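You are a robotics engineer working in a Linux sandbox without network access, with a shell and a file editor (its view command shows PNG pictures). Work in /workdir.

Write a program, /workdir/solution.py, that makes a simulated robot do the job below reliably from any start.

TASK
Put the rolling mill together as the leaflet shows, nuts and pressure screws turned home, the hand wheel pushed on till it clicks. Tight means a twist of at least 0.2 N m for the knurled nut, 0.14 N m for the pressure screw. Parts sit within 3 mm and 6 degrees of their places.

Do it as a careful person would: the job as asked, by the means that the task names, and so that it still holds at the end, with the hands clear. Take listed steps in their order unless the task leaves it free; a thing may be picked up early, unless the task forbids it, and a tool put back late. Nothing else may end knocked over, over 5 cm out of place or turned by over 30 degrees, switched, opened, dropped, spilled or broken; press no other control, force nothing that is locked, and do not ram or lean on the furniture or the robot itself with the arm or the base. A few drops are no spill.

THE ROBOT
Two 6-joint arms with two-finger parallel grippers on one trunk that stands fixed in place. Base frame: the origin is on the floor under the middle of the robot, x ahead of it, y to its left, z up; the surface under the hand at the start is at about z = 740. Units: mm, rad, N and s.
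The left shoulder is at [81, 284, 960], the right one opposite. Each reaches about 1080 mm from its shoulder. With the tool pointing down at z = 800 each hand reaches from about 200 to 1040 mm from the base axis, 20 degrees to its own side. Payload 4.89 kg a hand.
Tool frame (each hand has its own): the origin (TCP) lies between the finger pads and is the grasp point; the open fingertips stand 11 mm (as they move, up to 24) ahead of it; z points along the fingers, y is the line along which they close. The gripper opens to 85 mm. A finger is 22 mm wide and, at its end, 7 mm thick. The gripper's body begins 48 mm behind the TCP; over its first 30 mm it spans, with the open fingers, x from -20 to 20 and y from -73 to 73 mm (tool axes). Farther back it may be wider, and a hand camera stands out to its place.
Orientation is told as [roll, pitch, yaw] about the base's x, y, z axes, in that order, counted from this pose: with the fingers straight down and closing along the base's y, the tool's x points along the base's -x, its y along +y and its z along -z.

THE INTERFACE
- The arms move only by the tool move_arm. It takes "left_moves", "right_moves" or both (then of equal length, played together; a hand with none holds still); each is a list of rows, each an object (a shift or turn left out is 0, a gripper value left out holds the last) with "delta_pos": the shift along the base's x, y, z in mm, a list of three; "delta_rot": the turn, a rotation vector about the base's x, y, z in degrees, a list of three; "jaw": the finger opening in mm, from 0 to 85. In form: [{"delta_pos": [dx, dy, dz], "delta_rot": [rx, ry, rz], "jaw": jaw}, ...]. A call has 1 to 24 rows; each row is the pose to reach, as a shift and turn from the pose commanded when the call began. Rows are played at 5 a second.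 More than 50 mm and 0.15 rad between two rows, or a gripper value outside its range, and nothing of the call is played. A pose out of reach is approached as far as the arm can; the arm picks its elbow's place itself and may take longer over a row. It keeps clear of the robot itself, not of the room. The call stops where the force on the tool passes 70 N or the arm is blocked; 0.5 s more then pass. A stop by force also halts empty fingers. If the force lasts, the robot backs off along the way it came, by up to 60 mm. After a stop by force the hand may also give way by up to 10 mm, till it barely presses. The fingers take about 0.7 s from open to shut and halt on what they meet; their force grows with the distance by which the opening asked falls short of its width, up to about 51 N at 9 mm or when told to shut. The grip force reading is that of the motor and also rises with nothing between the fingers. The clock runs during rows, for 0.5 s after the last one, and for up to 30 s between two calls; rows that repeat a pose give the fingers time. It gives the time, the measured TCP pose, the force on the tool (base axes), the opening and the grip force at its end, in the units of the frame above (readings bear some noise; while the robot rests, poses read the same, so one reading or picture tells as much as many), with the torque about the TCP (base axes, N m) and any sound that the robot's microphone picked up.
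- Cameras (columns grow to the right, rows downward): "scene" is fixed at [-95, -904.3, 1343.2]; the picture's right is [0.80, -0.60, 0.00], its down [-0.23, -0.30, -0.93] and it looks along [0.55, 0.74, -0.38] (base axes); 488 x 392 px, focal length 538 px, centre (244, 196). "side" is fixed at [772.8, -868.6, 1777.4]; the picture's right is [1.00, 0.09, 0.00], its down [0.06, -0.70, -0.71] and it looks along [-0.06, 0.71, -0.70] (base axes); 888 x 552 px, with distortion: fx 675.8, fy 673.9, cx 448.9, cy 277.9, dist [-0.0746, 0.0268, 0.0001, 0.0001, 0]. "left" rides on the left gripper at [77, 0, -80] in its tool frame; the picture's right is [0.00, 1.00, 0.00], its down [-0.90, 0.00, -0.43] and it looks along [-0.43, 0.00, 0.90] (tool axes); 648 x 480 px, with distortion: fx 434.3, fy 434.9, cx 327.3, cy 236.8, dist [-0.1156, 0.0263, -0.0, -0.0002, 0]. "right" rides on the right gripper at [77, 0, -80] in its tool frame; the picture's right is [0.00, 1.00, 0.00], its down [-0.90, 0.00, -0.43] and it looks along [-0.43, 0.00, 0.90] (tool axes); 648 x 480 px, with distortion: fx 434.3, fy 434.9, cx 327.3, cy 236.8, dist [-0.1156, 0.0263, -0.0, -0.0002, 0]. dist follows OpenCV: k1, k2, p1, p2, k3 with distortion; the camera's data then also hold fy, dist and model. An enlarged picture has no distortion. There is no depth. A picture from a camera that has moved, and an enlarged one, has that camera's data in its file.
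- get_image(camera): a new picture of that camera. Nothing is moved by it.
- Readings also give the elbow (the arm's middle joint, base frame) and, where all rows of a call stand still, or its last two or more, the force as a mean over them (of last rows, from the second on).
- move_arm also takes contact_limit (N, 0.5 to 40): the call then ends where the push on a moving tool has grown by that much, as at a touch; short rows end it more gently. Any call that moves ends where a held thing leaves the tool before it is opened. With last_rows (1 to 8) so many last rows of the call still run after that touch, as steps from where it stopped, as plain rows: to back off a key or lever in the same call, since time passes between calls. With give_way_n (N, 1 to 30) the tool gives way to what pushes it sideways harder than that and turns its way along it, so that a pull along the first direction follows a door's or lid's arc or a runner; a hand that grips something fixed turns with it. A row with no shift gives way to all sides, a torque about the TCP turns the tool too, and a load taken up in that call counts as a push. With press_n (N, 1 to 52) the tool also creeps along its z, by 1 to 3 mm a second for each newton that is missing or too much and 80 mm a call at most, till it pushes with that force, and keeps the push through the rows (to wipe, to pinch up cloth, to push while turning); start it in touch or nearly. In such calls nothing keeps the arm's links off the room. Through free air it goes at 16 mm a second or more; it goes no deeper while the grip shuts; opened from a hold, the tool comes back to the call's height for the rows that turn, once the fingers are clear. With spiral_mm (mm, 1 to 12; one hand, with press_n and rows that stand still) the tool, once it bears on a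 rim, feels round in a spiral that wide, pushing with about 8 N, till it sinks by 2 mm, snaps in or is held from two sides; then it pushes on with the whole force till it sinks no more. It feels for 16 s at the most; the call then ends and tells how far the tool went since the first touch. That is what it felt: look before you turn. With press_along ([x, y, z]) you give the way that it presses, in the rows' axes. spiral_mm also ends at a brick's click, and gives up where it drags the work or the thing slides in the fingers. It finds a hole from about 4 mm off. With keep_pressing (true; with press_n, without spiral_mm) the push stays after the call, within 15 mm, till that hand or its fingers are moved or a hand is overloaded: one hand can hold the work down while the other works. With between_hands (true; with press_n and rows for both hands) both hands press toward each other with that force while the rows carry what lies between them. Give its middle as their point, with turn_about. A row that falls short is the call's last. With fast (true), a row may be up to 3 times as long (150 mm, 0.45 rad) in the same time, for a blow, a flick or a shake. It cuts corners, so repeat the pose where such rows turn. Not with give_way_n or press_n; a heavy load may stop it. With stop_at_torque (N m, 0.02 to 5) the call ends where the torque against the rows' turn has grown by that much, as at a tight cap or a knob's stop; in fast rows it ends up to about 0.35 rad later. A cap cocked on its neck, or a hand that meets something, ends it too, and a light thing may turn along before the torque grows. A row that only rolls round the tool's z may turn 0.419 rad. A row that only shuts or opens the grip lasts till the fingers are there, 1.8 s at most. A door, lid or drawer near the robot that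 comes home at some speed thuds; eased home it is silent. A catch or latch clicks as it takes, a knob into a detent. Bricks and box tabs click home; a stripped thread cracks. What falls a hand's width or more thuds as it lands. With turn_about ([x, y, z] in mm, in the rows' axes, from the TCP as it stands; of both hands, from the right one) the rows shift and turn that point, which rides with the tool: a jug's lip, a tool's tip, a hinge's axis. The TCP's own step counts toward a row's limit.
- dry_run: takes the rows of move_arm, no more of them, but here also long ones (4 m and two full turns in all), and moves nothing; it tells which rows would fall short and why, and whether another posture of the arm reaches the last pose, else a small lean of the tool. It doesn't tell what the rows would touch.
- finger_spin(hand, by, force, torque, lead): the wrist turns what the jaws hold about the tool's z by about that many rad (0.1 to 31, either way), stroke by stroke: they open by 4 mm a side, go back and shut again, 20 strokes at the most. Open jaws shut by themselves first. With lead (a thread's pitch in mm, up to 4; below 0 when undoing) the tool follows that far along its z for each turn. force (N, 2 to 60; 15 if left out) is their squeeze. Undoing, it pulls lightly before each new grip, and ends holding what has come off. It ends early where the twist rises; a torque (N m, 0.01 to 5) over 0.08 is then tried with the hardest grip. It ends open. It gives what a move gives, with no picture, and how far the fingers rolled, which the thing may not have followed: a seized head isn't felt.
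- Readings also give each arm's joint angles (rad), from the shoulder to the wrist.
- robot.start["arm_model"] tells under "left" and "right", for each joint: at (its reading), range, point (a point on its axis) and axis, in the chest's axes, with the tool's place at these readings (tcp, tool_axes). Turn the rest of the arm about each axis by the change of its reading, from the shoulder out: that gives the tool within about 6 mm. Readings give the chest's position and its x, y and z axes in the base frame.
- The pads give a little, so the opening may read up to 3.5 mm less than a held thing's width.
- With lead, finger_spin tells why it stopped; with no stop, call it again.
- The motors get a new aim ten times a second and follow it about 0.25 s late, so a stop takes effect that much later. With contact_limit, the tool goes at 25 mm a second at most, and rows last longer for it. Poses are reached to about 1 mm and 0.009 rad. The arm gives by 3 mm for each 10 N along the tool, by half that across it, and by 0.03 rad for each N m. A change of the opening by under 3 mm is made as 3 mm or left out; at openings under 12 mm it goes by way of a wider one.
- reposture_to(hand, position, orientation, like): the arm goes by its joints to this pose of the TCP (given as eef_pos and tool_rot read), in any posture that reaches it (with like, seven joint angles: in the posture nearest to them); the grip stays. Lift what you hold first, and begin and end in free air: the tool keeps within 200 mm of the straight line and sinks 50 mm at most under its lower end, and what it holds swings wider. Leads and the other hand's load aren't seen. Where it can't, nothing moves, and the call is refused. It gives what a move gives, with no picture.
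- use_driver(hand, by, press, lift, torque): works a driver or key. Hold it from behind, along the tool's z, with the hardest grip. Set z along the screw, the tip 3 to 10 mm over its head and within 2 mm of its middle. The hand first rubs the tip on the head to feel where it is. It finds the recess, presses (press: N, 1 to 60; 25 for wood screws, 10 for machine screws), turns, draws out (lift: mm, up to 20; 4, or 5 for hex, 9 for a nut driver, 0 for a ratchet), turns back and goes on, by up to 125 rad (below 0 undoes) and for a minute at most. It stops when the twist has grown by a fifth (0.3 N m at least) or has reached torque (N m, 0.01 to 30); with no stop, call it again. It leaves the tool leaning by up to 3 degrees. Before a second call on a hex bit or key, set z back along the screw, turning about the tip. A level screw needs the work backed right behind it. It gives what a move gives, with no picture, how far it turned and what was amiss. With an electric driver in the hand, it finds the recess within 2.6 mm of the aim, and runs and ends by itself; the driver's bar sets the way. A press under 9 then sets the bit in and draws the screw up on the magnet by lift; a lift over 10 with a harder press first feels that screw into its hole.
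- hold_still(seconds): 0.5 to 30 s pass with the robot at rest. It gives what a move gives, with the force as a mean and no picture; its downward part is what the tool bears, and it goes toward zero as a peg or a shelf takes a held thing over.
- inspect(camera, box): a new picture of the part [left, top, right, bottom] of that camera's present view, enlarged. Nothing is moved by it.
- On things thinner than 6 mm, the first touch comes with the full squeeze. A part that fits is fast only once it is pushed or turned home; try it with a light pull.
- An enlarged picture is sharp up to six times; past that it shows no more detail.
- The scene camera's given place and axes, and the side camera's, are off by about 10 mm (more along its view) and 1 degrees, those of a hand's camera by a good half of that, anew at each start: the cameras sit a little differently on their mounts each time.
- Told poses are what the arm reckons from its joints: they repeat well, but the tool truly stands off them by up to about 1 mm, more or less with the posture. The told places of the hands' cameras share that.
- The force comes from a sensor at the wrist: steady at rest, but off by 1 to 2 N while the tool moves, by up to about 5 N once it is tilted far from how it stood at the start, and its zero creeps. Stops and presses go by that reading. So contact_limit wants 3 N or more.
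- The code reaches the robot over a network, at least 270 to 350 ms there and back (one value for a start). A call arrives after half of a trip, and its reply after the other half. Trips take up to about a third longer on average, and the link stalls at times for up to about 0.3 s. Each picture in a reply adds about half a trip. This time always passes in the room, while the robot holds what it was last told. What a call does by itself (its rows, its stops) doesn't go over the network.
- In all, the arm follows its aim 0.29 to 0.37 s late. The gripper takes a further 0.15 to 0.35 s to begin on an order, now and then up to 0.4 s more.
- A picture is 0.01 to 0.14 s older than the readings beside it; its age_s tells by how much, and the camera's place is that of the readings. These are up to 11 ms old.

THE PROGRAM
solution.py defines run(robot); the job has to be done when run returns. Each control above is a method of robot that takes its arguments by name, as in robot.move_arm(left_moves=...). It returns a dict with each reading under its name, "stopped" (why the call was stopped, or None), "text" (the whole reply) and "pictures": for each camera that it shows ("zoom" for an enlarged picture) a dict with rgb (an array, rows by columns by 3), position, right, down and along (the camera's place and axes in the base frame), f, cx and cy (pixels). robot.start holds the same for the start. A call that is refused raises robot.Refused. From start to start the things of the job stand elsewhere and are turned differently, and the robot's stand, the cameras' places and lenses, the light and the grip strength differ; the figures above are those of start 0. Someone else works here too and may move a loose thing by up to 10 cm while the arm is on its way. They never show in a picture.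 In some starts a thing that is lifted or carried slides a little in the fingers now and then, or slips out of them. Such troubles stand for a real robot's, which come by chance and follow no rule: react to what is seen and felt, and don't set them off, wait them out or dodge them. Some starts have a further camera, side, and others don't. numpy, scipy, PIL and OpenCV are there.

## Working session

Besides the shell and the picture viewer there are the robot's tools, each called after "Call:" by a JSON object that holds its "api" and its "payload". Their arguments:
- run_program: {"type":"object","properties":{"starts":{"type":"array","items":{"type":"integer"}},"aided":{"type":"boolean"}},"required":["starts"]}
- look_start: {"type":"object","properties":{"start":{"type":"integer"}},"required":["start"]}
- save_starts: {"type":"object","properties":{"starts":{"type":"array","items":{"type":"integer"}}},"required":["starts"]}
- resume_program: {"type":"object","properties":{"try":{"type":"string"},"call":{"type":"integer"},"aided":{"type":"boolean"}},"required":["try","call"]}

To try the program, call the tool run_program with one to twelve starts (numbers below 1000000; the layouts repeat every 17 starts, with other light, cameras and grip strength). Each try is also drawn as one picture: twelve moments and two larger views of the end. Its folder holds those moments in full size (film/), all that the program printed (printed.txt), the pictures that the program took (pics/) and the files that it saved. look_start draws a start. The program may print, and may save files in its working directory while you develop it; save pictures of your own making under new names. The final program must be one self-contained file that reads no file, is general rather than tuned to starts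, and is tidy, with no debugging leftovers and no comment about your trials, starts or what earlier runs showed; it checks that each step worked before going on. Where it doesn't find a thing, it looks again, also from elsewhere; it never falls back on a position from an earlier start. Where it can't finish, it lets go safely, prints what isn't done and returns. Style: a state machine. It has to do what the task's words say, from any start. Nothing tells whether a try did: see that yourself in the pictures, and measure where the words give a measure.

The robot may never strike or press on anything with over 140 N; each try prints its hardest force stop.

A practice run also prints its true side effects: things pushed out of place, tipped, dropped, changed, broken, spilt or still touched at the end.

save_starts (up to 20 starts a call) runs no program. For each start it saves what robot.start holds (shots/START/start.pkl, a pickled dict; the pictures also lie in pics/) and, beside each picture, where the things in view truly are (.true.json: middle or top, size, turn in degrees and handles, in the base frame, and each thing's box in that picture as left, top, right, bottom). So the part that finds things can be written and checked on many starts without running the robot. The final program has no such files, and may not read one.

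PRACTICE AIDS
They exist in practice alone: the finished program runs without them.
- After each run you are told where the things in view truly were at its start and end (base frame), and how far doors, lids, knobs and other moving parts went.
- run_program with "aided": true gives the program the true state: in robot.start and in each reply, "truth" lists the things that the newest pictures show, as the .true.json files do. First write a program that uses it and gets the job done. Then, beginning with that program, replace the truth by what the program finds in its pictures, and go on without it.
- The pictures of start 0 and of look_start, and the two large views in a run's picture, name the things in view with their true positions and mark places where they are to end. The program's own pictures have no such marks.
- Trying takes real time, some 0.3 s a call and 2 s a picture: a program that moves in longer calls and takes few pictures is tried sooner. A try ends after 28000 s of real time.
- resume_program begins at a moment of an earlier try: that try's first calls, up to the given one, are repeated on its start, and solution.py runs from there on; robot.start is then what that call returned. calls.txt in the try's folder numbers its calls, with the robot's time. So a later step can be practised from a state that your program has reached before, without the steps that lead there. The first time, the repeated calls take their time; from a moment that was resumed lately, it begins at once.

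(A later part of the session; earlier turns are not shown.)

Call:
{"api": "run_program", "payload": {"starts": [221,223,224,226,228,229,230,231,235,236]}}

```text
start 221: the program ran to its end; ended at 1935 s after 423 calls; force stops 0; side effects: none; picture: runs/036_start221/film.png
truly, at the start (base frame, mm): saddle bearing middle [531.0, 238.0, 750.0], turned -106.0 degrees; saddle bearing middle [516.0, 298.0, 750.0], turned -116.0 degrees; double bearing middle [611.0, 347.0, 760.0], turned -81.0 degrees; double bearing middle [897.0, 327.0, 760.0], turned 12.0 degrees; arch bearing middle [838.0, 159.0, 756.0], turned -93.0 degrees; arch bearing middle [704.0, 203.0, 756.0], turned -90.0 degrees; long roller middle [707.0, -240.0, 768.0], turned 0.0 degrees; short roller middle [793.0, -224.0, 768.0], turned -180.0 degrees; bridge plate middle [685.0, 421.0, 746.0], turned -18.0 degrees; bridge plate middle [516.0, 395.0, 746.0], turned 164.0 degrees; feed table middle [506.0, 141.0, 756.0], turned -46.0 degrees; feed table middle [548.0, -20.0, 756.0], turned 142.0 degrees; gear guard middle [841.0, 441.0, 799.0], turned 134.0 degrees; knurled nut middle [477.0, -107.0, 747.0], turned -65.0 degrees; knurled nut middle [871.0, -28.0, 747.0], turned -56.0 degrees; knurled nut middle [617.0, 289.0, 747.0], turned 4.0 degrees
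truly, at the end (base frame, mm): saddle bearing middle [700.0, -2.0, 792.0], turned -90.0 degrees; saddle bearing middle [700.0, 102.0, 792.0], turned -90.0 degrees; double bearing middle [700.0, 102.0, 822.0], turned -90.0 degrees; double bearing middle [700.0, -3.0, 822.0], turned 90.0 degrees; arch bearing middle [700.0, 102.0, 859.0], turned -90.0 degrees; arch bearing middle [700.0, -3.0, 859.0], turned 90.0 degrees; long roller middle [700.0, 46.0, 802.0], turned 0.0 degrees; short roller middle [700.0, 60.0, 843.0], turned -180.0 degrees; bridge plate middle [700.0, 102.0, 883.0], turned -90.0 degrees; bridge plate middle [700.0, -2.0, 883.0], turned 90.0 degrees; feed table middle [762.0, 50.0, 812.0], turned -90.0 degrees; feed table middle [638.0, 49.0, 812.0], turned 90.0 degrees; gear guard middle [700.0, 136.0, 813.0], turned -90.0 degrees; knurled nut middle [735.0, -2.0, 896.0], turned -26.0 degrees; knurled nut middle [665.0, -2.0, 896.0], turned -91.0 degrees; knurled nut middle [735.0, 102.0, 896.0], turned -8.0 degrees
The rolling mill is put together.

start 223: the program ran to its end; ended at 2141 s after 476 calls; force stops 0; side effects: none; picture: runs/036_start223/film.png
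truly, at the start (base frame, mm): saddle bearing middle [664.0, 157.0, 750.0], turned -90.0 degrees; saddle bearing middle [634.0, 242.0, 750.0], turned -97.0 degrees; double bearing middle [952.0, 69.0, 760.0], turned -160.0 degrees; double bearing middle [729.0, 426.0, 760.0], turned 59.0 degrees; arch bearing middle [932.0, 243.0, 756.0], turned -72.0 degrees; arch bearing middle [798.0, 276.0, 756.0], turned -76.0 degrees; long roller middle [807.0, -190.0, 768.0], turned 0.0 degrees; short roller middle [893.0, -174.0, 768.0], turned -180.0 degrees; bridge plate middle [616.0, 479.0, 746.0], turned 41.0 degrees; bridge plate middle [794.0, 565.0, 746.0], turned -109.0 degrees; feed table middle [694.0, -90.0, 756.0], turned -2.0 degrees; feed table middle [668.0, -367.0, 756.0], turned 75.0 degrees; gear guard middle [817.0, 366.0, 799.0], turned 73.0 degrees; knurled nut middle [923.0, -4.0, 747.0], turned -78.0 degrees; knurled nut middle [636.0, 349.0, 747.0], turned -131.0 degrees; knurled nut middle [861.0, -24.0, 747.0], turned 46.0 degrees
truly, at the end (base frame, mm): saddle bearing middle [800.0, 48.0, 792.0], turned -90.0 degrees; saddle bearing middle [800.0, 152.0, 792.0], turned -90.0 degrees; double bearing middle [800.0, 48.0, 822.0], turned 90.0 degrees; double bearing middle [800.0, 152.0, 822.0], turned 90.0 degrees; arch bearing middle [800.0, 152.0, 859.0], turned -90.0 degrees; arch bearing middle [800.0, 48.0, 859.0], turned -90.0 degrees; long roller middle [801.0, 96.0, 802.0], turned 0.0 degrees; short roller middle [800.0, 110.0, 843.0], turned 0.0 degrees; bridge plate middle [800.0, 151.0, 883.0], turned 90.0 degrees; bridge plate middle [799.0, 48.0, 883.0], turned 90.0 degrees; feed table middle [862.0, 100.0, 812.0], turned 90.0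 degrees; feed table middle [738.0, 100.0, 812.0], turned -89.0 degrees; gear guard middle [800.0, 185.0, 813.0], turned -90.0 degrees; knurled nut middle [765.0, 48.0, 896.0], turned -165.0 degrees; knurled nut middle [835.0, 152.0, 896.0], turned -144.0 degrees; knurled nut middle [765.0, 152.0, 896.0], turned 44.0 degrees
The rolling mill is put together.

start 224: the program ran to its end; ended at 2157 s after 466 calls; force stops 0; side effects: none; picture: runs/036_start224/film.png
truly, at the start (base frame, mm): saddle bearing middle [374.0, 213.0, 750.0], turned -104.0 degrees; saddle bearing middle [383.0, 408.0, 750.0], turned -70.0 degrees; double bearing middle [364.0, 1.0, 760.0], turned 47.0 degrees; double bearing middle [486.0, 283.0, 760.0], turned 87.0 degrees; arch bearing middle [554.0, 287.0, 756.0], turned -103.0 degrees; arch bearing middle [519.0, 399.0, 756.0], turned -99.0 degrees; long roller middle [557.0, -190.0, 768.0], turned 0.0 degrees; short roller middle [643.0, -174.0, 768.0], turned -180.0 degrees; bridge plate middle [627.0, 573.0, 746.0], turned -83.0 degrees; bridge plate middle [473.0, 528.0, 746.0], turned -37.0 degrees; feed table middle [432.0, -116.0, 756.0], turned -163.0 degrees; feed table middle [493.0, -375.0, 756.0], turned 0.0 degrees; gear guard middle [383.0, 337.0, 799.0], turned -176.0 degrees; knurled nut middle [418.0, 132.0, 747.0], turned -78.0 degrees; knurled nut middle [372.0, 109.0, 747.0], turned -110.0 degrees; knurled nut middle [567.0, -57.0, 747.0], turned 176.0 degrees
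truly, at the end (base frame, mm): saddle bearing middle [550.0, 152.0, 792.0], turned -90.0 degrees; saddle bearing middle [550.0, 48.0, 792.0], turned -90.0 degrees; double bearing middle [550.0, 48.0, 822.0], turned 90.0 degrees; double bearing middle [550.0, 152.0, 822.0], turned 90.0 degrees; arch bearing middle [550.0, 48.0, 859.0], turned -90.0 degrees; arch bearing middle [550.0, 152.0, 859.0], turned -90.0 degrees; long roller middle [550.0, 96.0, 802.0], turned 0.0 degrees; short roller middle [550.0, 111.0, 843.0], turned 180.0 degrees; bridge plate middle [550.0, 48.0, 883.0], turned -90.0 degrees; bridge plate middle [550.0, 152.0, 883.0], turned -90.0 degrees; feed table middle [612.0, 100.0, 812.0], turned -90.0 degrees; feed table middle [488.0, 100.0, 812.0], turned 90.0 degrees; gear guard middle [550.0, 185.0, 813.0], turned -90.0 degrees; knurled nut middle [585.0, 48.0, 896.0], turned -77.0 degrees; knurled nut middle [585.0, 152.0, 896.0], turned -91.0 degrees; knurled nut middle [515.0, 152.0, 896.0], turned -174.0 degrees
The rolling mill is put together.

start 226: the program ran to its end; ended at 1906 s after 428 calls; force stops 0; side effects: none; picture: runs/036_start226/film.png
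truly, at the start (base frame, mm): saddle bearing middle [303.0, 191.0, 750.0], turned -82.0 degrees; saddle bearing middle [340.0, 340.0, 750.0], turned -88.0 degrees; double bearing middle [367.0, 29.0, 760.0], turned 125.0 degrees; double bearing middle [650.0, 76.0, 760.0], turned 12.0 degrees; arch bearing middle [632.0, 184.0, 756.0], turned -124.0 degrees; arch bearing middle [403.0, 234.0, 756.0], turned -99.0 degrees; long roller middle [507.0, -240.0, 768.0], turned 0.0 degrees; short roller middle [593.0, -224.0, 768.0], turned -180.0 degrees; bridge plate middle [698.0, 370.0, 746.0], turned 141.0 degrees; bridge plate middle [477.0, 432.0, 746.0], turned 82.0 degrees; feed table middle [396.0, -76.0, 756.0], turned -169.0 degrees; feed table middle [420.0, -161.0, 756.0], turned -55.0 degrees; gear guard middle [460.0, 310.0, 799.0], turned 13.0 degrees; knurled nut middle [344.0, 86.0, 747.0], turned 175.0 degrees; knurled nut middle [288.0, 18.0, 747.0], turned 15.0 degrees; knurled nut middle [485.0, 207.0, 747.0], turned -36.0 degrees
truly, at the end (base frame, mm): saddle bearing middle [500.0, -2.0, 792.0], turned -90.0 degrees; saddle bearing middle [500.0, 102.0, 792.0], turned -90.0 degrees; double bearing middle [500.0, -2.0, 822.0], turned 90.0 degrees; double bearing middle [500.0, 102.0, 822.0], turned 90.0 degrees; arch bearing middle [500.0, -2.0, 859.0], turned -90.0 degrees; arch bearing middle [500.0, 102.0, 859.0], turned -90.0 degrees; long roller middle [500.0, 46.0, 802.0], turned 0.0 degrees; short roller middle [501.0, 61.0, 843.0], turned 180.0 degrees; bridge plate middle [500.0, -2.0, 883.0], turned 90.0 degrees; bridge plate middle [501.0, 101.0, 883.0], turned 90.0 degrees; feed table middle [438.0, 50.0, 812.0], turned -90.0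 degrees; feed table middle [562.0, 50.0, 812.0], turned -90.0 degrees; gear guard middle [500.0, 135.0, 813.0], turned -90.0 degrees; knurled nut middle [465.0, 102.0, 896.0], turned -173.0 degrees; knurled nut middle [535.0, -2.0, 896.0], turned 49.0 degrees; knurled nut middle [535.0, 102.0, 896.0], turned -14.0 degrees
The rolling mill is put together.

start 228: the program ran to its end; ended at 2091 s after 516 calls; force stops 0; side effects: none; picture: runs/036_start228/film.png
truly, at the start (base frame, mm): saddle bearing middle [575.0, 225.0, 750.0], turned -75.0 degrees; saddle bearing middle [566.0, 353.0, 750.0], turned -92.0 degrees; double bearing middle [697.0, 312.0, 760.0], turned 148.0 degrees; double bearing middle [992.0, 392.0, 760.0], turned -40.0 degrees; arch bearing middle [782.0, 261.0, 756.0], turned -122.0 degrees; arch bearing middle [777.0, 366.0, 756.0], turned -86.0 degrees; long roller middle [757.0, -189.0, 768.0], turned 0.0 degrees; short roller middle [843.0, -174.0, 768.0], turned -180.0 degrees; bridge plate middle [607.0, 413.0, 746.0], turned 84.0 degrees; bridge plate middle [782.0, 575.0, 746.0], turned 125.0 degrees; feed table middle [747.0, -45.0, 756.0], turned 172.0 degrees; feed table middle [998.0, -240.0, 756.0], turned 180.0 degrees; gear guard middle [701.0, 431.0, 799.0], turned 88.0 degrees; knurled nut middle [568.0, 127.0, 747.0], turned 151.0 degrees; knurled nut middle [624.0, -162.0, 747.0], turned -102.0 degrees; knurled nut middle [899.0, 3.0, 747.0], turned -160.0 degrees
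truly, at the end (base frame, mm): saddle bearing middle [750.0, 48.0, 792.0], turned -90.0 degrees; saddle bearing middle [750.0, 152.0, 792.0], turned -90.0 degrees; double bearing middle [750.0, 152.0, 822.0], turned 90.0 degrees; double bearing middle [750.0, 48.0, 822.0], turned -90.0 degrees; arch bearing middle [750.0, 48.0, 859.0], turned -90.0 degrees; arch bearing middle [750.0, 152.0, 859.0], turned -90.0 degrees; long roller middle [750.0, 97.0, 802.0], turned 0.0 degrees; short roller middle [751.0, 111.0, 843.0], turned -180.0 degrees; bridge plate middle [750.0, 151.0, 883.0], turned 90.0 degrees; bridge plate middle [750.0, 48.0, 883.0], turned -90.0 degrees; feed table middle [812.0, 100.0, 812.0], turned 90.0 degrees; feed table middle [688.0, 100.0, 812.0], turned -90.0 degrees; gear guard middle [750.0, 186.0, 813.0], turned -90.0 degrees; knurled nut middle [785.0, 152.0, 896.0], turned 140.0 degrees; knurled nut middle [785.0, 48.0, 896.0], turned -82.0 degrees; knurled nut middle [715.0, 152.0, 896.0], turned -131.0 degrees
Setback: the left arm was stopped on its way: stopped in row 5 (left hand): the held thing left the tool; the 
Setback: the left arm was stopped on its way: stopped in row 24 (left hand): the held thing left the tool; the
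Setback: the hand wheel is not seen where it was
The rolling mill is put together.

start 229: the program ran to its end; ended at 2238 s after 528 calls; force stops 0; side effects: none; picture: runs/036_start229/film.png
truly, at the start (base frame, mm): saddle bearing middle [604.0, 258.0, 750.0], turned -75.0 degrees; saddle bearing middle [681.0, 257.0, 750.0], turned -111.0 degrees; double bearing middle [633.0, 175.0, 760.0], turned 26.0 degrees; double bearing middle [624.0, 482.0, 760.0], turned 75.0 degrees; arch bearing middle [825.0, 241.0, 756.0], turned -118.0 degrees; arch bearing middle [842.0, 322.0, 756.0], turned -91.0 degrees; long roller middle [807.0, -239.0, 768.0], turned 0.0 degrees; short roller middle [893.0, -224.0, 768.0], turned -180.0 degrees; bridge plate middle [756.0, 385.0, 746.0], turned -102.0 degrees; bridge plate middle [774.0, 498.0, 746.0], turned -29.0 degrees; feed table middle [933.0, -92.0, 756.0], turned -152.0 degrees; feed table middle [640.0, -192.0, 756.0], turned 122.0 degrees; gear guard middle [894.0, 418.0, 799.0], turned 143.0 degrees; knurled nut middle [772.0, 310.0, 747.0], turned 145.0 degrees; knurled nut middle [847.0, -66.0, 747.0], turned -109.0 degrees; knurled nut middle [922.0, 53.0, 747.0], turned 25.0 degrees
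truly, at the end (base frame, mm): saddle bearing middle [800.0, -2.0, 792.0], turned -90.0 degrees; saddle bearing middle [800.0, 102.0, 792.0], turned -90.0 degrees; double bearing middle [800.0, 102.0, 822.0], turned 90.0 degrees; double bearing middle [800.0, -2.0, 822.0], turned -90.0 degrees; arch bearing middle [800.0, 102.0, 859.0], turned -90.0 degrees; arch bearing middle [800.0, -2.0, 859.0], turned -90.0 degrees; long roller middle [800.0, 47.0, 802.0], turned 0.0 degrees; short roller middle [800.0, 60.0, 843.0], turned 0.0 degrees; bridge plate middle [800.0, 102.0, 883.0], turned -90.0 degrees; bridge plate middle [800.0, -2.0, 883.0], turned -90.0 degrees; feed table middle [738.0, 50.0, 812.0], turned -90.0 degrees; feed table middle [862.0, 50.0, 812.0], turned 90.0 degrees; gear guard middle [800.0, 135.0, 813.0], turned -90.0 degrees; knurled nut middle [835.0, 102.0, 896.0], turned 133.0 degrees; knurled nut middle [765.0, 102.0, 896.0], turned 116.0 degrees; knurled nut middle [765.0, -2.0, 896.0], turned 91.0 degrees
Setback: the fingers missed the saddle bearing
Setback: the gear guard does not go in
Setback: the gear guard does not go in
The rolling mill is put together.

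start 230: the program ran to its end; ended at 2161 s after 510 calls; force stops 0; side effects: none; picture: runs/036_start230/film.png
truly, at the start (base frame, mm): saddle bearing middle [655.0, 223.0, 750.0], turned -124.0 degrees; saddle bearing middle [677.0, 363.0, 750.0], turned -93.0 degrees; double bearing middle [998.0, 101.0, 760.0], turned 22.0 degrees; double bearing middle [639.0, 579.0, 760.0], turned -20.0 degrees; arch bearing middle [869.0, 246.0, 756.0], turned -90.0 degrees; arch bearing middle [757.0, 385.0, 756.0], turned -91.0 degrees; long roller middle [857.0, -189.0, 768.0], turned 0.0 degrees; short roller middle [943.0, -174.0, 768.0], turned -180.0 degrees; bridge plate middle [953.0, 493.0, 746.0], turned 84.0 degrees; bridge plate middle [804.0, 553.0, 746.0], turned 121.0 degrees; feed table middle [733.0, 147.0, 756.0], turned 85.0 degrees; feed table middle [733.0, -113.0, 756.0], turned -116.0 degrees; gear guard middle [669.0, 476.0, 799.0], turned -39.0 degrees; knurled nut middle [823.0, 349.0, 747.0], turned 39.0 degrees; knurled nut middle [875.0, 316.0, 747.0], turned 109.0 degrees; knurled nut middle [719.0, 257.0, 747.0], turned -18.0 degrees
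truly, at the end (base frame, mm): saddle bearing middle [850.0, 48.0, 792.0], turned -90.0 degrees; saddle bearing middle [850.0, 152.0, 792.0], turned -90.0 degrees; double bearing middle [850.0, 152.0, 822.0], turned -90.0 degrees; double bearing middle [850.0, 48.0, 822.0], turned -90.0 degrees; arch bearing middle [850.0, 48.0, 859.0], turned 90.0 degrees; arch bearing middle [850.0, 152.0, 859.0], turned -91.0 degrees; long roller middle [851.0, 97.0, 802.0], turned 0.0 degrees; short roller middle [850.0, 110.0, 843.0], turned 0.0 degrees; bridge plate middle [850.0, 152.0, 883.0], turned 90.0 degrees; bridge plate middle [850.0, 48.0, 883.0], turned -90.0 degrees; feed table middle [788.0, 100.0, 812.0], turned 89.0 degrees; feed table middle [912.0, 100.0, 812.0], turned -90.0 degrees; gear guard middle [850.0, 186.0, 813.0], turned -90.0 degrees; knurled nut middle [885.0, 152.0, 896.0], turned 27.0 degrees; knurled nut middle [885.0, 48.0, 896.0], turned 98.0 degrees; knurled nut middle [815.0, 152.0, 896.0], turned -36.0 degrees
Setback: the feed table does not go in
Setback: the hand wheel did not come up
The rolling mill is put together.

start 231: the program ran to its end; ended at 2035 s after 492 calls; force stops 0; side effects: none; picture: runs/036_start231/film.png
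truly, at the start (base frame, mm): saddle bearing middle [390.0, 236.0, 750.0], turned -62.0 degrees; saddle bearing middle [496.0, 387.0, 750.0], turned -101.0 degrees; double bearing middle [613.0, -38.0, 760.0], turned 31.0 degrees; double bearing middle [577.0, 543.0, 760.0], turned -19.0 degrees; arch bearing middle [522.0, 266.0, 756.0], turned -72.0 degrees; arch bearing middle [546.0, 325.0, 756.0], turned -68.0 degrees; long roller middle [557.0, -190.0, 768.0], turned 0.0 degrees; short roller middle [643.0, -174.0, 768.0], turned -180.0 degrees; bridge plate middle [501.0, 587.0, 746.0], turned 160.0 degrees; bridge plate middle [386.0, 505.0, 746.0], turned -122.0 degrees; feed table middle [526.0, -43.0, 756.0], turned -146.0 degrees; feed table middle [397.0, -121.0, 756.0], turned -31.0 degrees; gear guard middle [401.0, 389.0, 799.0], turned 49.0 degrees; knurled nut middle [368.0, 86.0, 747.0], turned 26.0 degrees; knurled nut middle [416.0, 122.0, 747.0], turned 77.0 degrees; knurled nut middle [331.0, 307.0, 747.0], turned 179.0 degrees
truly, at the end (base frame, mm): saddle bearing middle [550.0, 152.0, 792.0], turned -90.0 degrees; saddle bearing middle [550.0, 48.0, 792.0], turned 90.0 degrees; double bearing middle [550.0, 152.0, 822.0], turned -90.0 degrees; double bearing middle [550.0, 48.0, 822.0], turned -90.0 degrees; arch bearing middle [550.0, 48.0, 859.0], turned -90.0 degrees; arch bearing middle [550.0, 152.0, 859.0], turned -90.0 degrees; long roller middle [550.0, 96.0, 802.0], turned 0.0 degrees; short roller middle [550.0, 111.0, 843.0], turned -180.0 degrees; bridge plate middle [549.0, 48.0, 883.0], turned 90.0 degrees; bridge plate middle [550.0, 152.0, 883.0], turned -90.0 degrees; feed table middle [488.0, 100.0, 812.0],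 turned 90.0 degrees; feed table middle [612.0, 100.0, 812.0], turned 90.0 degrees; gear guard middle [550.0, 185.0, 813.0], turned -90.0 degrees; knurled nut middle [585.0, 48.0, 896.0], turned 44.0 degrees; knurled nut middle [515.0, 152.0, 896.0], turned 89.0 degrees; knurled nut middle [585.0, 152.0, 896.0], turned 167.0 degrees
Setback: the arch bearing did not come up
Setback: the knurled nut did not come up
Setback: the gear guard did not come up
Setback: the left arm was stopped on its way: stopped in row 5 (left hand): the held thing left the tool; the 
Setback: the gear guard did not come up
The rolling mill is put together.

start 235: the program ran to its end; ended at 1870 s after 429 calls; force stops 0; side effects: none; picture: runs/036_start235/film.png
truly, at the start (base frame, mm): saddle bearing middle [366.0, 273.0, 750.0], turned -93.0 degrees; saddle bearing middle [432.0, 260.0, 750.0], turned -125.0 degrees; double bearing middle [571.0, 416.0, 760.0], turned -62.0 degrees; double bearing middle [669.0, 444.0, 760.0], turned -109.0 degrees; arch bearing middle [643.0, 248.0, 756.0], turned -105.0 degrees; arch bearing middle [564.0, 349.0, 756.0], turned -102.0 degrees; long roller middle [557.0, -189.0, 768.0], turned 0.0 degrees; short roller middle [643.0, -174.0, 768.0], turned -180.0 degrees; bridge plate middle [414.0, 131.0, 746.0], turned 13.0 degrees; bridge plate middle [418.0, 481.0, 746.0], turned 80.0 degrees; feed table middle [583.0, -40.0, 756.0], turned 179.0 degrees; feed table middle [340.0, 153.0, 756.0], turned 29.0 degrees; gear guard middle [521.0, 515.0, 799.0], turned 26.0 degrees; knurled nut middle [426.0, 29.0, 747.0], turned 13.0 degrees; knurled nut middle [665.0, 123.0, 747.0], turned -57.0 degrees; knurled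 nut middle [337.0, 56.0, 747.0], turned -22.0 degrees
truly, at the end (base frame, mm): saddle bearing middle [550.0, 48.0, 792.0], turned -90.0 degrees; saddle bearing middle [550.0, 152.0, 792.0], turned -90.0 degrees; double bearing middle [550.0, 152.0, 822.0], turned -90.0 degrees; double bearing middle [550.0, 48.0, 822.0], turned -90.0 degrees; arch bearing middle [550.0, 48.0, 859.0], turned -90.0 degrees; arch bearing middle [550.0, 152.0, 859.0], turned -90.0 degrees; long roller middle [550.0, 97.0, 802.0], turned 0.0 degrees; short roller middle [550.0, 112.0, 843.0], turned 180.0 degrees; bridge plate middle [550.0, 49.0, 883.0], turned 90.0 degrees; bridge plate middle [550.0, 152.0, 883.0], turned 90.0 degrees; feed table middle [488.0, 100.0, 812.0], turned 90.0 degrees; feed table middle [612.0, 100.0, 812.0], turned 90.0 degrees; gear guard middle [550.0, 186.0, 813.0], turned -90.0 degrees; knurled nut middle [515.0, 152.0, 896.0], turned 27.0 degrees; knurled nut middle [515.0, 48.0, 896.0], turned 54.0 degrees; knurled nut middle [585.0, 48.0, 896.0], turned -1.0 degrees
The rolling mill is put together.

start 236: the program ran to its end; ended at 2013 s after 454 calls; force stops 0; side effects: none; picture: runs/036_start236/film.png
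truly, at the start (base frame, mm): saddle bearing middle [601.0, 249.0, 750.0], turned -86.0 degrees; saddle bearing middle [593.0, 340.0, 750.0], turned -67.0 degrees; double bearing middle [676.0, 422.0, 760.0], turned 75.0 degrees; double bearing middle [589.0, -7.0, 760.0], turned 73.0 degrees; arch bearing middle [772.0, 246.0, 756.0], turned -103.0 degrees; arch bearing middle [743.0, 370.0, 756.0], turned -94.0 degrees; long roller middle [757.0, -189.0, 768.0], turned 0.0 degrees; short roller middle [843.0, -174.0, 768.0], turned -180.0 degrees; bridge plate middle [591.0, 505.0, 746.0], turned -155.0 degrees; bridge plate middle [777.0, 563.0, 746.0], turned -17.0 degrees; feed table middle [574.0, 113.0, 756.0], turned -80.0 degrees; feed table middle [558.0, -134.0, 756.0], turned 9.0 degrees; gear guard middle [935.0, 478.0, 799.0], turned -121.0 degrees; knurled nut middle [822.0, -51.0, 747.0], turned -57.0 degrees; knurled nut middle [670.0, -188.0, 747.0], turned 35.0 degrees; knurled nut middle [746.0, 317.0, 747.0], turned 69.0 degrees
truly, at the end (base frame, mm): saddle bearing middle [750.0, 48.0, 792.0], turned -90.0 degrees; saddle bearing middle [750.0, 152.0, 792.0], turned -90.0 degrees; double bearing middle [750.0, 152.0, 822.0], turned 90.0 degrees; double bearing middle [750.0, 48.0, 822.0], turned 90.0 degrees; arch bearing middle [750.0, 48.0, 859.0], turned 90.0 degrees; arch bearing middle [750.0, 152.0, 859.0], turned -90.0 degrees; long roller middle [750.0, 97.0, 802.0], turned 0.0 degrees; short roller middle [751.0, 111.0, 843.0], turned 180.0 degrees; bridge plate middle [750.0, 152.0, 883.0], turned -90.0 degrees; bridge plate middle [750.0, 48.0, 883.0], turned -90.0 degrees; feed table middle [812.0, 100.0, 812.0], turned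 -90.0 degrees; feed table middle [688.0, 100.0, 812.0], turned 91.0 degrees; gear guard middle [750.0, 186.0, 813.0], turned -90.0 degrees; knurled nut middle [715.0, 48.0, 896.0], turned -94.0 degrees; knurled nut middle [785.0, 48.0, 896.0], turned 54.0 degrees; knurled nut middle [785.0, 152.0, 896.0], turned 61.0 degrees
The rolling mill is put together.
```

```bash
cd /workdir && for s in 229 230; do echo "--- $s"; awk '/== align step 1[678]/{p=1} /== verify/{p=0} p' runs/036_start$s/log.txt | cut -c1-170 | grep -v "^  \[p\|^==" | head -75; done
```

```text
--- 229
hold 0.82 [-0.18 -0.4   0.24  0.27 -0.02  0.26]
error [-0.45  0.03  0.67 -0.02 -0.18 -0.11]
  #390 t=1901 move l10 contact=5.0 -> [880.9  49.5 854.1] F[-0.1 -0.1 -1.4] w56.1 g51.8 
hold 0.79 [-0.37 -0.07  0.34 -0.14 -0.33 -0.02]
error [-0.08  0.52  1.29 -0.02 -0.24 -0.07]
  #392 t=1904 move l5 contact=7.0 -> [880.7  50.1 833.5] F[ 0.2 -0.5  1.5] w56.1 g51.0 
short -1.15
  #393 t=1906 move l1 [64] -> [880.7  50.5 832.4] F[ 0.4 -0.4  0.4] w64.5 g0.0 
  #394 t=1908 move l5  -> [881.2  50.  952.5] F[0.1 0.  0. ] w64.5 g0.0 
hold 0.81 [-0.23  0.24  0.08 -0.16 -0.11 -0.19]
error [-0.41  0.3  -1.09  0.13  0.16  0.21]
  #420 t=1981 move l10 contact=5.0 -> [723.   49.7 854.5] F[ 0.3  0.  -1.3] w56.1 g51.3 
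hold 0.81 [-0.23  0.27  0.07 -0.19 -0.2  -0.32]
error [0.31 0.82 0.05 0.11 0.15 0.18]
  #422 t=1983 move l1 contact=5.0 -> [723.1  49.8 854. ] F[ 0.1 -0.1 -1.4] w56.1 g50.8 
hold 0.81 [-0.28  0.28  0.11 -0.2  -0.23 -0.33]
error [0.27 0.8  0.02 0.11 0.14 0.23]
  #424 t=1985 move l1 contact=5.0 -> [723.1  49.8 854. ] F[ 0.  -0.2 -1.4] w56.1 g51.0 
hold 0.81 [-0.28  0.28  0.11 -0.18 -0.23 -0.3 ]
error [0.24 0.8  0.04 0.11 0.14 0.24]
  #426 t=1987 move l1 contact=5.0 -> [723.6  50.7 854. ] F[-0.1 -0.2 -1.8] w56.1 g51.0 
  #427 t=1989 move l5 contact=7.0 -> [723.9  50.5 833.6] F[ 0.2 -0.4  1.2] w56.1 g51.4 STOP stopped in row 5 (left hand): the force on the tool changed by as much as was 
short 0.55
  #428 t=1991 move l1 [64] -> [723.5  50.6 833.7] F[ 0.3 -0.5  0.2] w64.5 g0.0 
  #429 t=1993 move l5  -> [723.2  50.7 954.4] F[ 0.   0.1 -0.4] w64.5 g0.0 
hold 0.94 [-0.05 -0.12 -0.2   0.08 -0.07  0.07]
error [ 0.05 -0.32  0.25  0.12 -0.18  0.27]
  #441 t=2025 move l17 contact=5.0 -> [800.2 137.  884. ] F[ 0.1 -0.2 -0.7] w56.1 g50.9 
  #443 t=2027 move l4 contact=7.0 -> [800.  137.3 877.3] F[0.2 0.3 0.8] w56.1 g51.2 STOP stopped in row 4 (left hand): the force on the tool changed by as much as was ask
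short 8.86
  #444 t=2045 move l8 press_n=12 press_a=[ 0.  0. -1.] spiral_=4 -> [801.3 139.9 876.6] F[-5.9  2.5  9.9] w56.1 g51.0 
     TEXT the left tool went since the first touch: [1.3, 2.6, -0.8] torque [0.16, 0.29, -0.01]
  #445 t=2046 move l1  -> [801.6 139.5 876.8] F[-3.9  1.8  2.4] w56.1 g50.8 
  #446 t=2048 move l3 contact=7.0 -> [801.4 139.6 876.7] F[-2.8  1.1  1.6] w56.1 g50.8 STOP stopped in row 3 (left hand): the force on the tool changed by as much as was 
short 7.66
!! Setback: the gear guard does not go in
  #447 t=2052 move l18  -> [ 802.5  138.8 1053.7] F[ 0.5 -0.1 -0.9] w56.1 g50.6 
  #448 t=2054 move l1  -> [ 800.9  137.8 1053. ] F[ 0.2 -0.3 -1.2] w56.1 g50.6 
hold 0.93 [ 4.74 -0.36 -0.46  0.21  2.73 -0.06]
  #450 t=2055 move l1  -> [ 800.9  137.5 1053.5] F[-0.1  0.2 -1.1] w56.1 g51.1 
  #451 t=2057 move l1  -> [ 800.9  137.4 1052.5] F[ 0.6  0.4 -0.6] w56.1 g50.3 
hold 0.93 [-0.04 -0.   -0.01  0.   -0.02  0.02]
error [-1.48 -1.    0.54  0.07  0.35  0.29]
  #453 t=2058 move l1 contact=5.0 -> [ 800.6  136.5 1052.1] F[ 0.3  0.  -0.5] w56.1 g50.9 
hold 0.93 [-0.04 -0.   -0.    0.   -0.02  0.02]
error [-1.01 -0.02  0.55  0.09  0.36  0.27]
  #455 t=2067 move l17 contact=5.0 -> [799.8 136.  882.6] F[-0.1 -0.3 -0.4] w56.1 g51.3 
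  #457 t=2069 move l4 contact=7.0 -> [800.1 136.1 877.1] F[0.7 0.1 0.7] w56.1 g51.3 STOP stopped in row 4 (left hand): the force on the tool changed by as much as was ask
short 9.38
  #458 t=2087 move l8 press_n=12 press_a=[ 0.  0. -1.] spiral_=4 -> [798.5 140.1 876.2] F[ 3.5 -2.8  4.6] w56.1 g51.3 
     TEXT the left tool went since the first touch: [-1.7, 4.1, -0.8] torque [-0.35, -0.32, 0.09]
  #459 t=2088 move l1  -> [798.2 141.5 876.4] F[ 3.9 -1.7 -0.8] w56.1 g51.0 
  #460 t=2089 move l3 contact=7.0 -> [798.2 141.7 876.3] F[ 2.2 -1.6  0.1] w56.1 g50.9 STOP stopped in row 3 (left hand): the force on the tool changed by as much as was 
short 7.98
!! Setback: the gear guard does not go in
  #461 t=2094 move l18  -> [ 796.5  141.9 1053.3] F[-0.3  0.3 -1. ] w56.1 g50.8 
  #462 t=2099 move l20  -> [654.3 259.7 893.8] F[ 0.2 -0.1 -0.1] w56.1 g50.8 
hold 0.88 [ 3.64  0.35 -0.28 -0.18  2.2   0.03]
  #464 t=2101 move l2 contact=5.0 -> [653.5 259.6 878.5] F[ 0.2 -0.5 -0.4] w56.1 g51.2 
  #465 t=2104 move l6 contact=5.0 -> [654.  259.8 852.6] F[-0.3 -0.1  0.8] w56.1 g50.6 STOP stopped in row 6 (left hand): the force on the tool changed by as much as was 
  #466 t=2106 move l1 [68] -> [654.  259.8 852.6] F[ 0.3 -0.1  0.3] w68.4 g0.1 
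  #467 t=2107 move l3  -> [654.  259.8 912.4] F[ 0.3 -0.3 -0.1] w68.4 g0.0 
plan left gear guard [654.07 259.83 798.58] tilt 0.0 skew 0 w 55.6 goal None
  #468 t=2109 move l1 [70] -> [655.4 259.8 913.7] F[ 0.3 -0.3  0.4] w71.1 g0.1 
seen 0.72 [-0.27  0.08 -0.85 -0.01  0.12  0.13]
  #470 t=2114 move l7 contact=5.0 -> [655.6 259.7 852.6] F[ 0.1 -0.2  0.7] w71.1 g0.0 
  #471 t=2116 move l1 [0] -> [655.6 259.8 852.9] F[0.2 0.  0.6] w56.1 g51.6 
held 0.89 [ 0.27 -0.18  0.03  0.03 -0.06 -0.2 ] [ 0.01  0.01 -0.03 -0.01 -0.    0.02]
  #473 t=2118 move l3  -> [655.  259.7 892.9] F[ 0.  -0.2 -1.4] w56.1 g50.8 
  #474 t=2124 move l24  -> [ 818.2  165.9 1063. ] F[ 0.3 -0.2 -1.4] w56.1 g51.5 
  #475 t=2126 move l2  -> [ 799.7  137.4 1052.9] F[ 0.4  0.  -0.8] w56.1 g51.4 
hold 0.93 [-0.05 -0.17 -0.21  0.08 -0.06 -0.01]
error [-0.18 -0.78  0.17  0.16  0.04  0.  ]
  #477 t=2134 move l18 contact=5.0 -> [800.1 136.8 883.1] F[0.6 0.1 0.3] w56.1 g51.2 
  #479 t=2136 move l4 contact=7.0 -> [800.1 136.7 877.2] F[ 0.3 -0.3  1.4] w56.1 g51.5 STOP stopped in row 4 (left hand): the force on the tool changed by as much as was 
--- 230
hold 0.8 [ 0.39  0.29 -0.42  0.08  0.31  0.  ]
error [-0.23 -0.06  0.76 -0.1  -0.29  0.08]
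  #410 t=1947 move l10 contact=5.0 -> [924.9 100.  855.3] F[-0.2 -1.1 -2.2] w55.9 g48.9 
hold 0.83 [ 0.03 -0.13  0.05  0.19 -0.9   0.07]
error [ 0.07  0.52  0.11 -0.11 -0.29  0.06]
  #412 t=1950 move l5 contact=7.0 -> [925.3 100.7 833.9] F[ 2.5 -2.9 -0.9] w55.9 g48.9 
short -0.9
  #413 t=1952 move l1 [64] -> [925.4 100.6 834.3] F[-1.1 -1.3 -0.8] w64.4 g0.1 
  #414 t=1954 move l5  -> [924.9 100.2 951.9] F[-0.8 -1.1 -1.2] w64.4 g0.1 
hold 0.81 [ 2.28  0.05  0.02 -0.22  1.28  0.17]
error [ 2.38  0.37 -1.22 -0.25 -1.32  0.43]
  #425 t=1973 move l1 contact=5.0 -> [778.7 100.9 954.2] F[-0.3 -1.5 -2.6] w55.9 g48.3 
hold 0.81 [ 0.23  0.05 -0.21  0.04  0.16  0.09]
error [ 0.2  -0.41 -0.38 -0.14 -0.25 -0.02]
  #427 t=1978 move l10 contact=5.0 -> [778.3 101.  854.9] F[-0.2 -1.3 -2.1] w55.9 g48.4 
hold 0.76 [-0.17  0.08  0.07 -0.57 -0.38 -0.8 ]
error [ 0.4  -0.64  0.12  0.09  0.08 -0.03]
  #429 t=1980 move l1 contact=5.0 -> [779.1 100.4 855.3] F[-0.4 -1.6 -1.8] w55.9 g48.5 
hold 0.78 [-0.15  0.09  0.05 -0.59 -0.37 -0.81]
error [-0.34 -0.12 -0.25  0.1   0.06 -0.06]
  #431 t=1983 move l5 contact=7.0 -> [779.2  99.8 838.9] F[-0.1 -1.6 -1. ] w55.9 g48.8 STOP stopped in row 5 (left hand): the force on the tool changed by as much as was 
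short 4.86
  #432 t=2000 move l8 press_n=12 press_a=[ 0.  0. -1.] spiral_=4 -> [779.9 100.  839.1] F[-11.   -6.6   5.6] w55.9 g48.6 
     TEXT the left tool went since the first touch: [0.9, -0.1, 0.1] torque [0.13, 0.01, 0.04]
  #433 t=2002 move l1  -> [780.  100.7 839.1] F[-7.5 -7.1 -3.4] w55.9 g48.2 
  #434 t=2003 move l2 contact=7.0 -> [779.9 100.6 839.1] F[-1.4 -2.4 -0.8] w55.9 g48.6 STOP stopped in row 2 (left hand): the force on the tool changed by as much as was 
short 4.46
!! Setback: the feed table does not go in
  #435 t=2006 move l12  -> [780.1 100.9 954.6] F[ 0.6 -1.8 -3.7] w55.9 g48.8 
  #436 t=2008 move l1  -> [778.8 100.4 953.9] F[ 0.2 -1.5 -2.8] w55.9 g49.0 
hold 0.81 [ 1.28  0.13  4.24 -0.69  1.86 -0.67]
  #438 t=2009 move l1  -> [778.7 100.6 954.7] F[ 0.2 -1.5 -2.6] w55.9 g48.8 
  #439 t=2011 move l1  -> [778.5 100.8 958.2] F[ 0.2 -1.6 -3. ] w55.9 g48.6 
hold 0.84 [ 0.19  0.04 -0.19 -0.31  0.09 -0.24]
error [ 0.11  0.24 -0.71  0.04 -0.15 -0.27]
  #441 t=2016 move l10 contact=5.0 -> [778.4 101.2 859. ] F[ 0.2 -1.5 -2.3] w55.9 g48.6 
hold 0.79 [ 0.03  0.01 -0.08 -0.16 -0.32 -0.32]
error [ 0.32 -0.37  0.11  0.02 -0.16 -0.28]
  #443 t=2020 move l5 contact=7.0 -> [778.5 100.8 838.8] F[-0.5 -1.8 -0.2] w55.9 g48.8 STOP stopped in row 5 (left hand): the force on the tool changed by as much as was 
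short 0.85
  #444 t=2022 move l1 [64] -> [778.5 100.8 838.8] F[-0.3 -1.6 -0.9] w64.4 g0.1 
  #445 t=2023 move l5  -> [779.  100.8 958.8] F[ 0.  -1.7 -1.5] w64.4 g0.1 
hold 0.93 [ 0.37  0.01  0.04 -0.02  0.29  0.29]
error [ 0.49  0.1   0.27  0.13 -0.2   0.25]
  #456 t=2050 move l17 contact=5.0 -> [849.5 187.7 885.2] F[ 0.1 -1.8 -1.9] w55.9 g48.4 
hold 0.94 [ 0.52 -0.03 -0.26  0.03  0.18  0.35]
error [ 0.82  0.03 -0.27  0.15 -0.22  0.26]
  #458 t=2051 move l1 contact=5.0 -> [850.4 187.2 884.8] F[-0.4 -2.1 -2.2] w55.9 g48.3 
hold 0.93 [ 0.51 -0.04 -0.27  0.02  0.16  0.36]
error [ 0.01  0.57  0.09  0.14 -0.2   0.23]
  #460 t=2054 move l4 contact=7.0 -> [849.8 187.5 878.9] F[-0.2 -1.9 -0.4] w55.9 g48.5 STOP stopped in row 4 (left hand): the force on the tool changed by as much as was 
short 8.94
  #461 t=2060 move l8 press_n=12 press_a=[ 0.  0. -1.] spiral_=4 -> [849.  187.6 869. ] F[ 0.2 -1.3 -0.4] w55.9 g48.3 STOP stopped in row 8 (left hand): it sank and bears
     TEXT the left tool went since the first touch: [-0.7, 0.3, -9.8] | stopped in row 8 (left hand): it sank and bears again, or is held from two sides; the commanded po
  #462 t=2062 move l1  -> [849.2 187.6 873.1] F[-0.2 -1.6 -2.4] w55.9 g48.0 
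  #463 t=2063 move l2 contact=7.0 -> [849.2 187.5 868.9] F[-0.4 -1.8  0.1] w55.9 g48.1 
short -1.22
  #464 t=2064 move l1 [64] -> [849.1 187.7 868. ] F[ 0.1 -2.  -0.8] w63.2 g0.0 
  #465 t=2067 move l8  -> [ 848.6  187.7 1053.3] F[-0.7 -1.7 -0.8] w63.2 g0.1 
```

```bash
cd /workdir && python3 falls.py 036; for s in 221 223 224 226 228 229 230 231 235 236; do f=runs/036_start$s/log.txt; echo "$s tight=$(grep -c 'rose to the torque' $f) snap=$(grep -c 'heard:.*snap' $f) seats: $(awk '/== verify step 1[459]/{p=1;s=$4} /^seat/{if(p)l[s]=$2"/"$3} /== (choose|push|regrip|review)/{p=0} END{for(k in l)printf "%s:%s ",k,l[k]}' $f)"; done; awk '/== choose step 19/{p=1} p' runs/036_start228/log.txt | cut -c1-170 | head -70; ls runs/036_start228 runs/036_start228/film | grep -v pkl
```

```text
036_start228 carry knurled nut h 141 rel [124.  28.] dist of next picks [306, 382, 129] thud
036_start228 carry hand wheel h 28 rel [  80. -241.] dist of next picks [36, 36] 
036_start228 push_home hand wheel h 40 rel [  -1. -126.] dist of next picks [] 
036_start230 grasp hand wheel h 40 rel [-122. -385.] dist of next picks [7] 
036_start231 grasp arch bearing h 40 rel [-28. 165.] dist of next picks [8] 
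036_start231 grasp knurled nut h 40 rel [124. -28.] dist of next picks [307, 262, 2] 
036_start231 grasp gear guard h 40 rel [-150.  287.] dist of next picks [4, 142, 140] 
036_start231 carry gear guard h 116 rel [ 92. 137.] dist of next picks [144, 145, 375] 
036_start231 grasp gear guard h 40 rel [-78. 214.] dist of next picks [49, 396] 
221 tight=12 snap=1 seats: 14:0.67/-0.07 15:0.7/-0.32 19:0.65/-0.32 
223 tight=16 snap=1 seats: 14:0.73/-1.23 15:0.7/-1.28 19:0.73/0.06 
224 tight=22 snap=1 seats: 14:0.77/-1.05 15:0.75/-1.23 19:0.6/-0.15 
226 tight=16 snap=1 seats: 14:0.78/-0.55 15:0.75/-0.62 19:0.63/0.11 
228 tight=12 snap=1 seats: 14:0.71/-1.07 15:0.68/-1.04 19:0.69/0.24 
229 tight=20 snap=1 seats: 14:0.72/-1.1 15:0.71/-1.03 19:0.69/0.21 
230 tight=18 snap=1 seats: 14:0.7/-0.92 15:0.83/-1.06 19:0.65/0.06 
231 tight=12 snap=1 seats: 14:0.72/-0.56 15:0.69/-1.23 19:0.67/0.03 
235 tight=20 snap=1 seats: 14:0.72/-1.15 15:0.74/-1.19 19:0.66/0.24 
236 tight=16 snap=1 seats: 14:0.79/-1.08 15:0.72/-1.11 19:0.63/0.26 
== choose step 19 hand wheel cpu 114
plan left hand wheel [ 630.13 -288.13  791.81] tilt 10.03 skew 0 w 14 goal None
== approach step 19 hand wheel cpu 115
  #456 t=1965 move l24 [28] -> [ 611.9 -284.6  929.6] F[ 0.9  0.4 -0.3] w27.6 g0.1 
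  #457 t=1966 move l1 [28] -> [ 611.2 -284.7  904.1] F[ 1.   0.3 -0.4] w27.6 g0.1 
  [p145 left]
seen 0.6 [-4.63 -0.09  0.08 -0.07  0.    0.03]
== grasp step 19 hand wheel cpu 115
  #459 t=1970 move l6 contact=5.0 -> [ 617.6 -283.9  843.9] F[ 0.9  0.3 -0.5] w27.6 g0.0 
  #460 t=1971 move l1 [0] -> [ 617.5 -284.   844.3] F[0.9 0.5 0. ] w14.1 g50.3 
  [p146 left]
held 0.76 [ 0.84  0.76  0.17 -0.12  0.   -0.5 ] [-0.23  0.19 -0.89 -0.23 -0.08 -0.15]
  #462 t=1973 move l3  -> [ 617.5 -283.9  884.1] F[ 0.6  0.  -2.8] w14.1 g49.8 
== carry step 19 hand wheel cpu 115
  #463 t=1980 move l24  -> [ 829.2 -141.3  872.5] F[ 2.1 -0.7 -0.4] w0.0 g40.6 STOP stopped in row 24 (left hand): the held thing left the tool; the commanded pose is now
!! Setback: the left arm was stopped on its way: stopped in row 24 (left hand): the held thing left the tool; the commanded pose is now the measured one
== recover step 19 hand wheel cpu 116
== search step 19 hand wheel cpu 116
  #464 t=1986 move l24  -> [ 330.8  399.3 1149.6] F[ 0.5  0.1 -0.3] w0.0 g40.3 
  #465 t=1989 move r13 [85] -> [ 555.6 -287.5  977. ] F[-1.  -0.1 -1.3] w84.9 g0.0 
  [p147 right]
lacking ['hand wheel'] [[893.0, -127.0, 750.0]]
  #467 t=1993 move r8 [85] -> [ 757.8 -141.5  976.7] F[-0.9  0.2 -1.6] w85.2 g0.0 
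  [p148 right]
lacking [] [[893.0, -127.0, 750.0], [861.0, -93.0, 750.0]]
== choose step 19 hand wheel cpu 117
plan right hand wheel [ 856.84 -118.04  750.16] tilt 44.98 skew 0 w 10 goal None
== approach step 19 hand wheel cpu 119
  #469 t=1998 move r8 [24] -> [ 789.8 -113.7  817.2] F[0.1 0.4 0.5] w24.3 g0.1 
  [p149 right]
seen 0.21 [-2.13 -4.29  0.12 -0.13  0.01 10.5 ]
!! Setback: the hand wheel is not seen where it was
== recover step 19 hand wheel cpu 119
  #471 t=2002 move r7 contact=10.0 -> [ 789.5 -113.7  876.8] F[ 0.2 -0.2 -0.6] w24.3 g0.1 
== search step 19 hand wheel cpu 119
  #472 t=2005 move r8 [85] -> [ 785.9 -118.8  976.6] F[-0.3 -0.4 -1.7] w84.9 g0.1 
  [p150 right]
lacking [] [[861.0, -94.0, 750.0], [832.0, -117.0, 750.0]]
== choose step 19 hand wheel cpu 120
plan right hand wheel [ 857.05 -117.99  750.2 ] tilt 44.98 skew 0 w 10 goal None
== approach step 19 hand wheel cpu 121
  #474 t=2010 move r9 [24] -> [ 789.9 -121.9  817.6] F[-0.2 -0.6  0.1] w24.0 g0.0 
  [p151 right]
seen 0.22 [-6.29 -7.58  0.21 -0.14 -0.1   8.81]
== grasp step 19 hand wheel cpu 122
  #476 t=2014 move r6 contact=5.0 -> [820.9 -93.9 774.7] F[-0.3  0.4  0.2] w24.0 g0.0 
  #477 t=2016 move r1 [0] -> [820.9 -93.8 775. ] F[0.1 0.6 1.3] w9.9 g50.0 
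  [p152 right]
held 0.32 [ 1.53  2.97  0.03 -0.05 -0.   -0.49] [0. 0. 0. 0. 0. 0.]
  #479 t=2018 move r3  -> [821.  -93.8 814.7] F[-1.2  0.5 -1.6] w9.9 g49.6 
== carry step 19 hand wheel cpu 122
  #480 t=2024 move r24  -> [804.5 -53.2 879. ] F[-0.4  0.9 -2.4] w9.6 g50.2 
  #481 t=2026 move r3  -> [786.4 -45.  827.9] F[-0.1  1.3 -2.1] w9.6 g49.8 
== align step 19 hand wheel cpu 122
  [p153 right]
hold 0.83 [ 3.29  1.17 -1.32  0.15  3.35 -0.68]
== withdraw step 19 hand wheel cpu 122
  #483 t=2028 move r1  -> [786.4 -45.1 828.1] F[-0.2  1.3 -2.3] w9.6 g49.8 
== carry step 19 hand wheel cpu 122
  #484 t=2030 move r6  -> [792.  -45.9 805.6] F[-0.9  2.1 -2.5] w9.6 g50.0 
== align step 19 hand wheel cpu 122
  [p154 right]
hold 0.82 [-0.17  0.46  0.39 -0.05  0.02  0.31]
error [ 0.5  -0.31 -1.74 -0.16  0.02  0.06]
  #486 t=2032 move r1 contact=5.0 -> [792.4 -46.  803.6] F[-0.6  0.9 -3.3] w9.6 g50.0 
  [p155 right]
hold 0.82 [-0.19  0.46  0.4  -0.05  0.02  0.29]
error [ 0.4  -0.49  0.04 -0.16  0.04  0.06]
  #488 t=2034 move r1 contact=5.0 -> [793.1 -41.1 803. ] F[-0.9  1.  -2.8] w9.6 g50.3 
  [p156 right]
runs/036_start228:
calls.txt
film
film.png
log.txt
pics
printed.txt
solution.py

runs/036_start228/film:
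00_0s.png
01_41s.png
02_101s.png
03_154s.png
04_233s.png
05_326s.png
06_516s.png
07_910s.png
08_1198s.png
09_1483s.png
10_1885s.png
11_2091s.png
```

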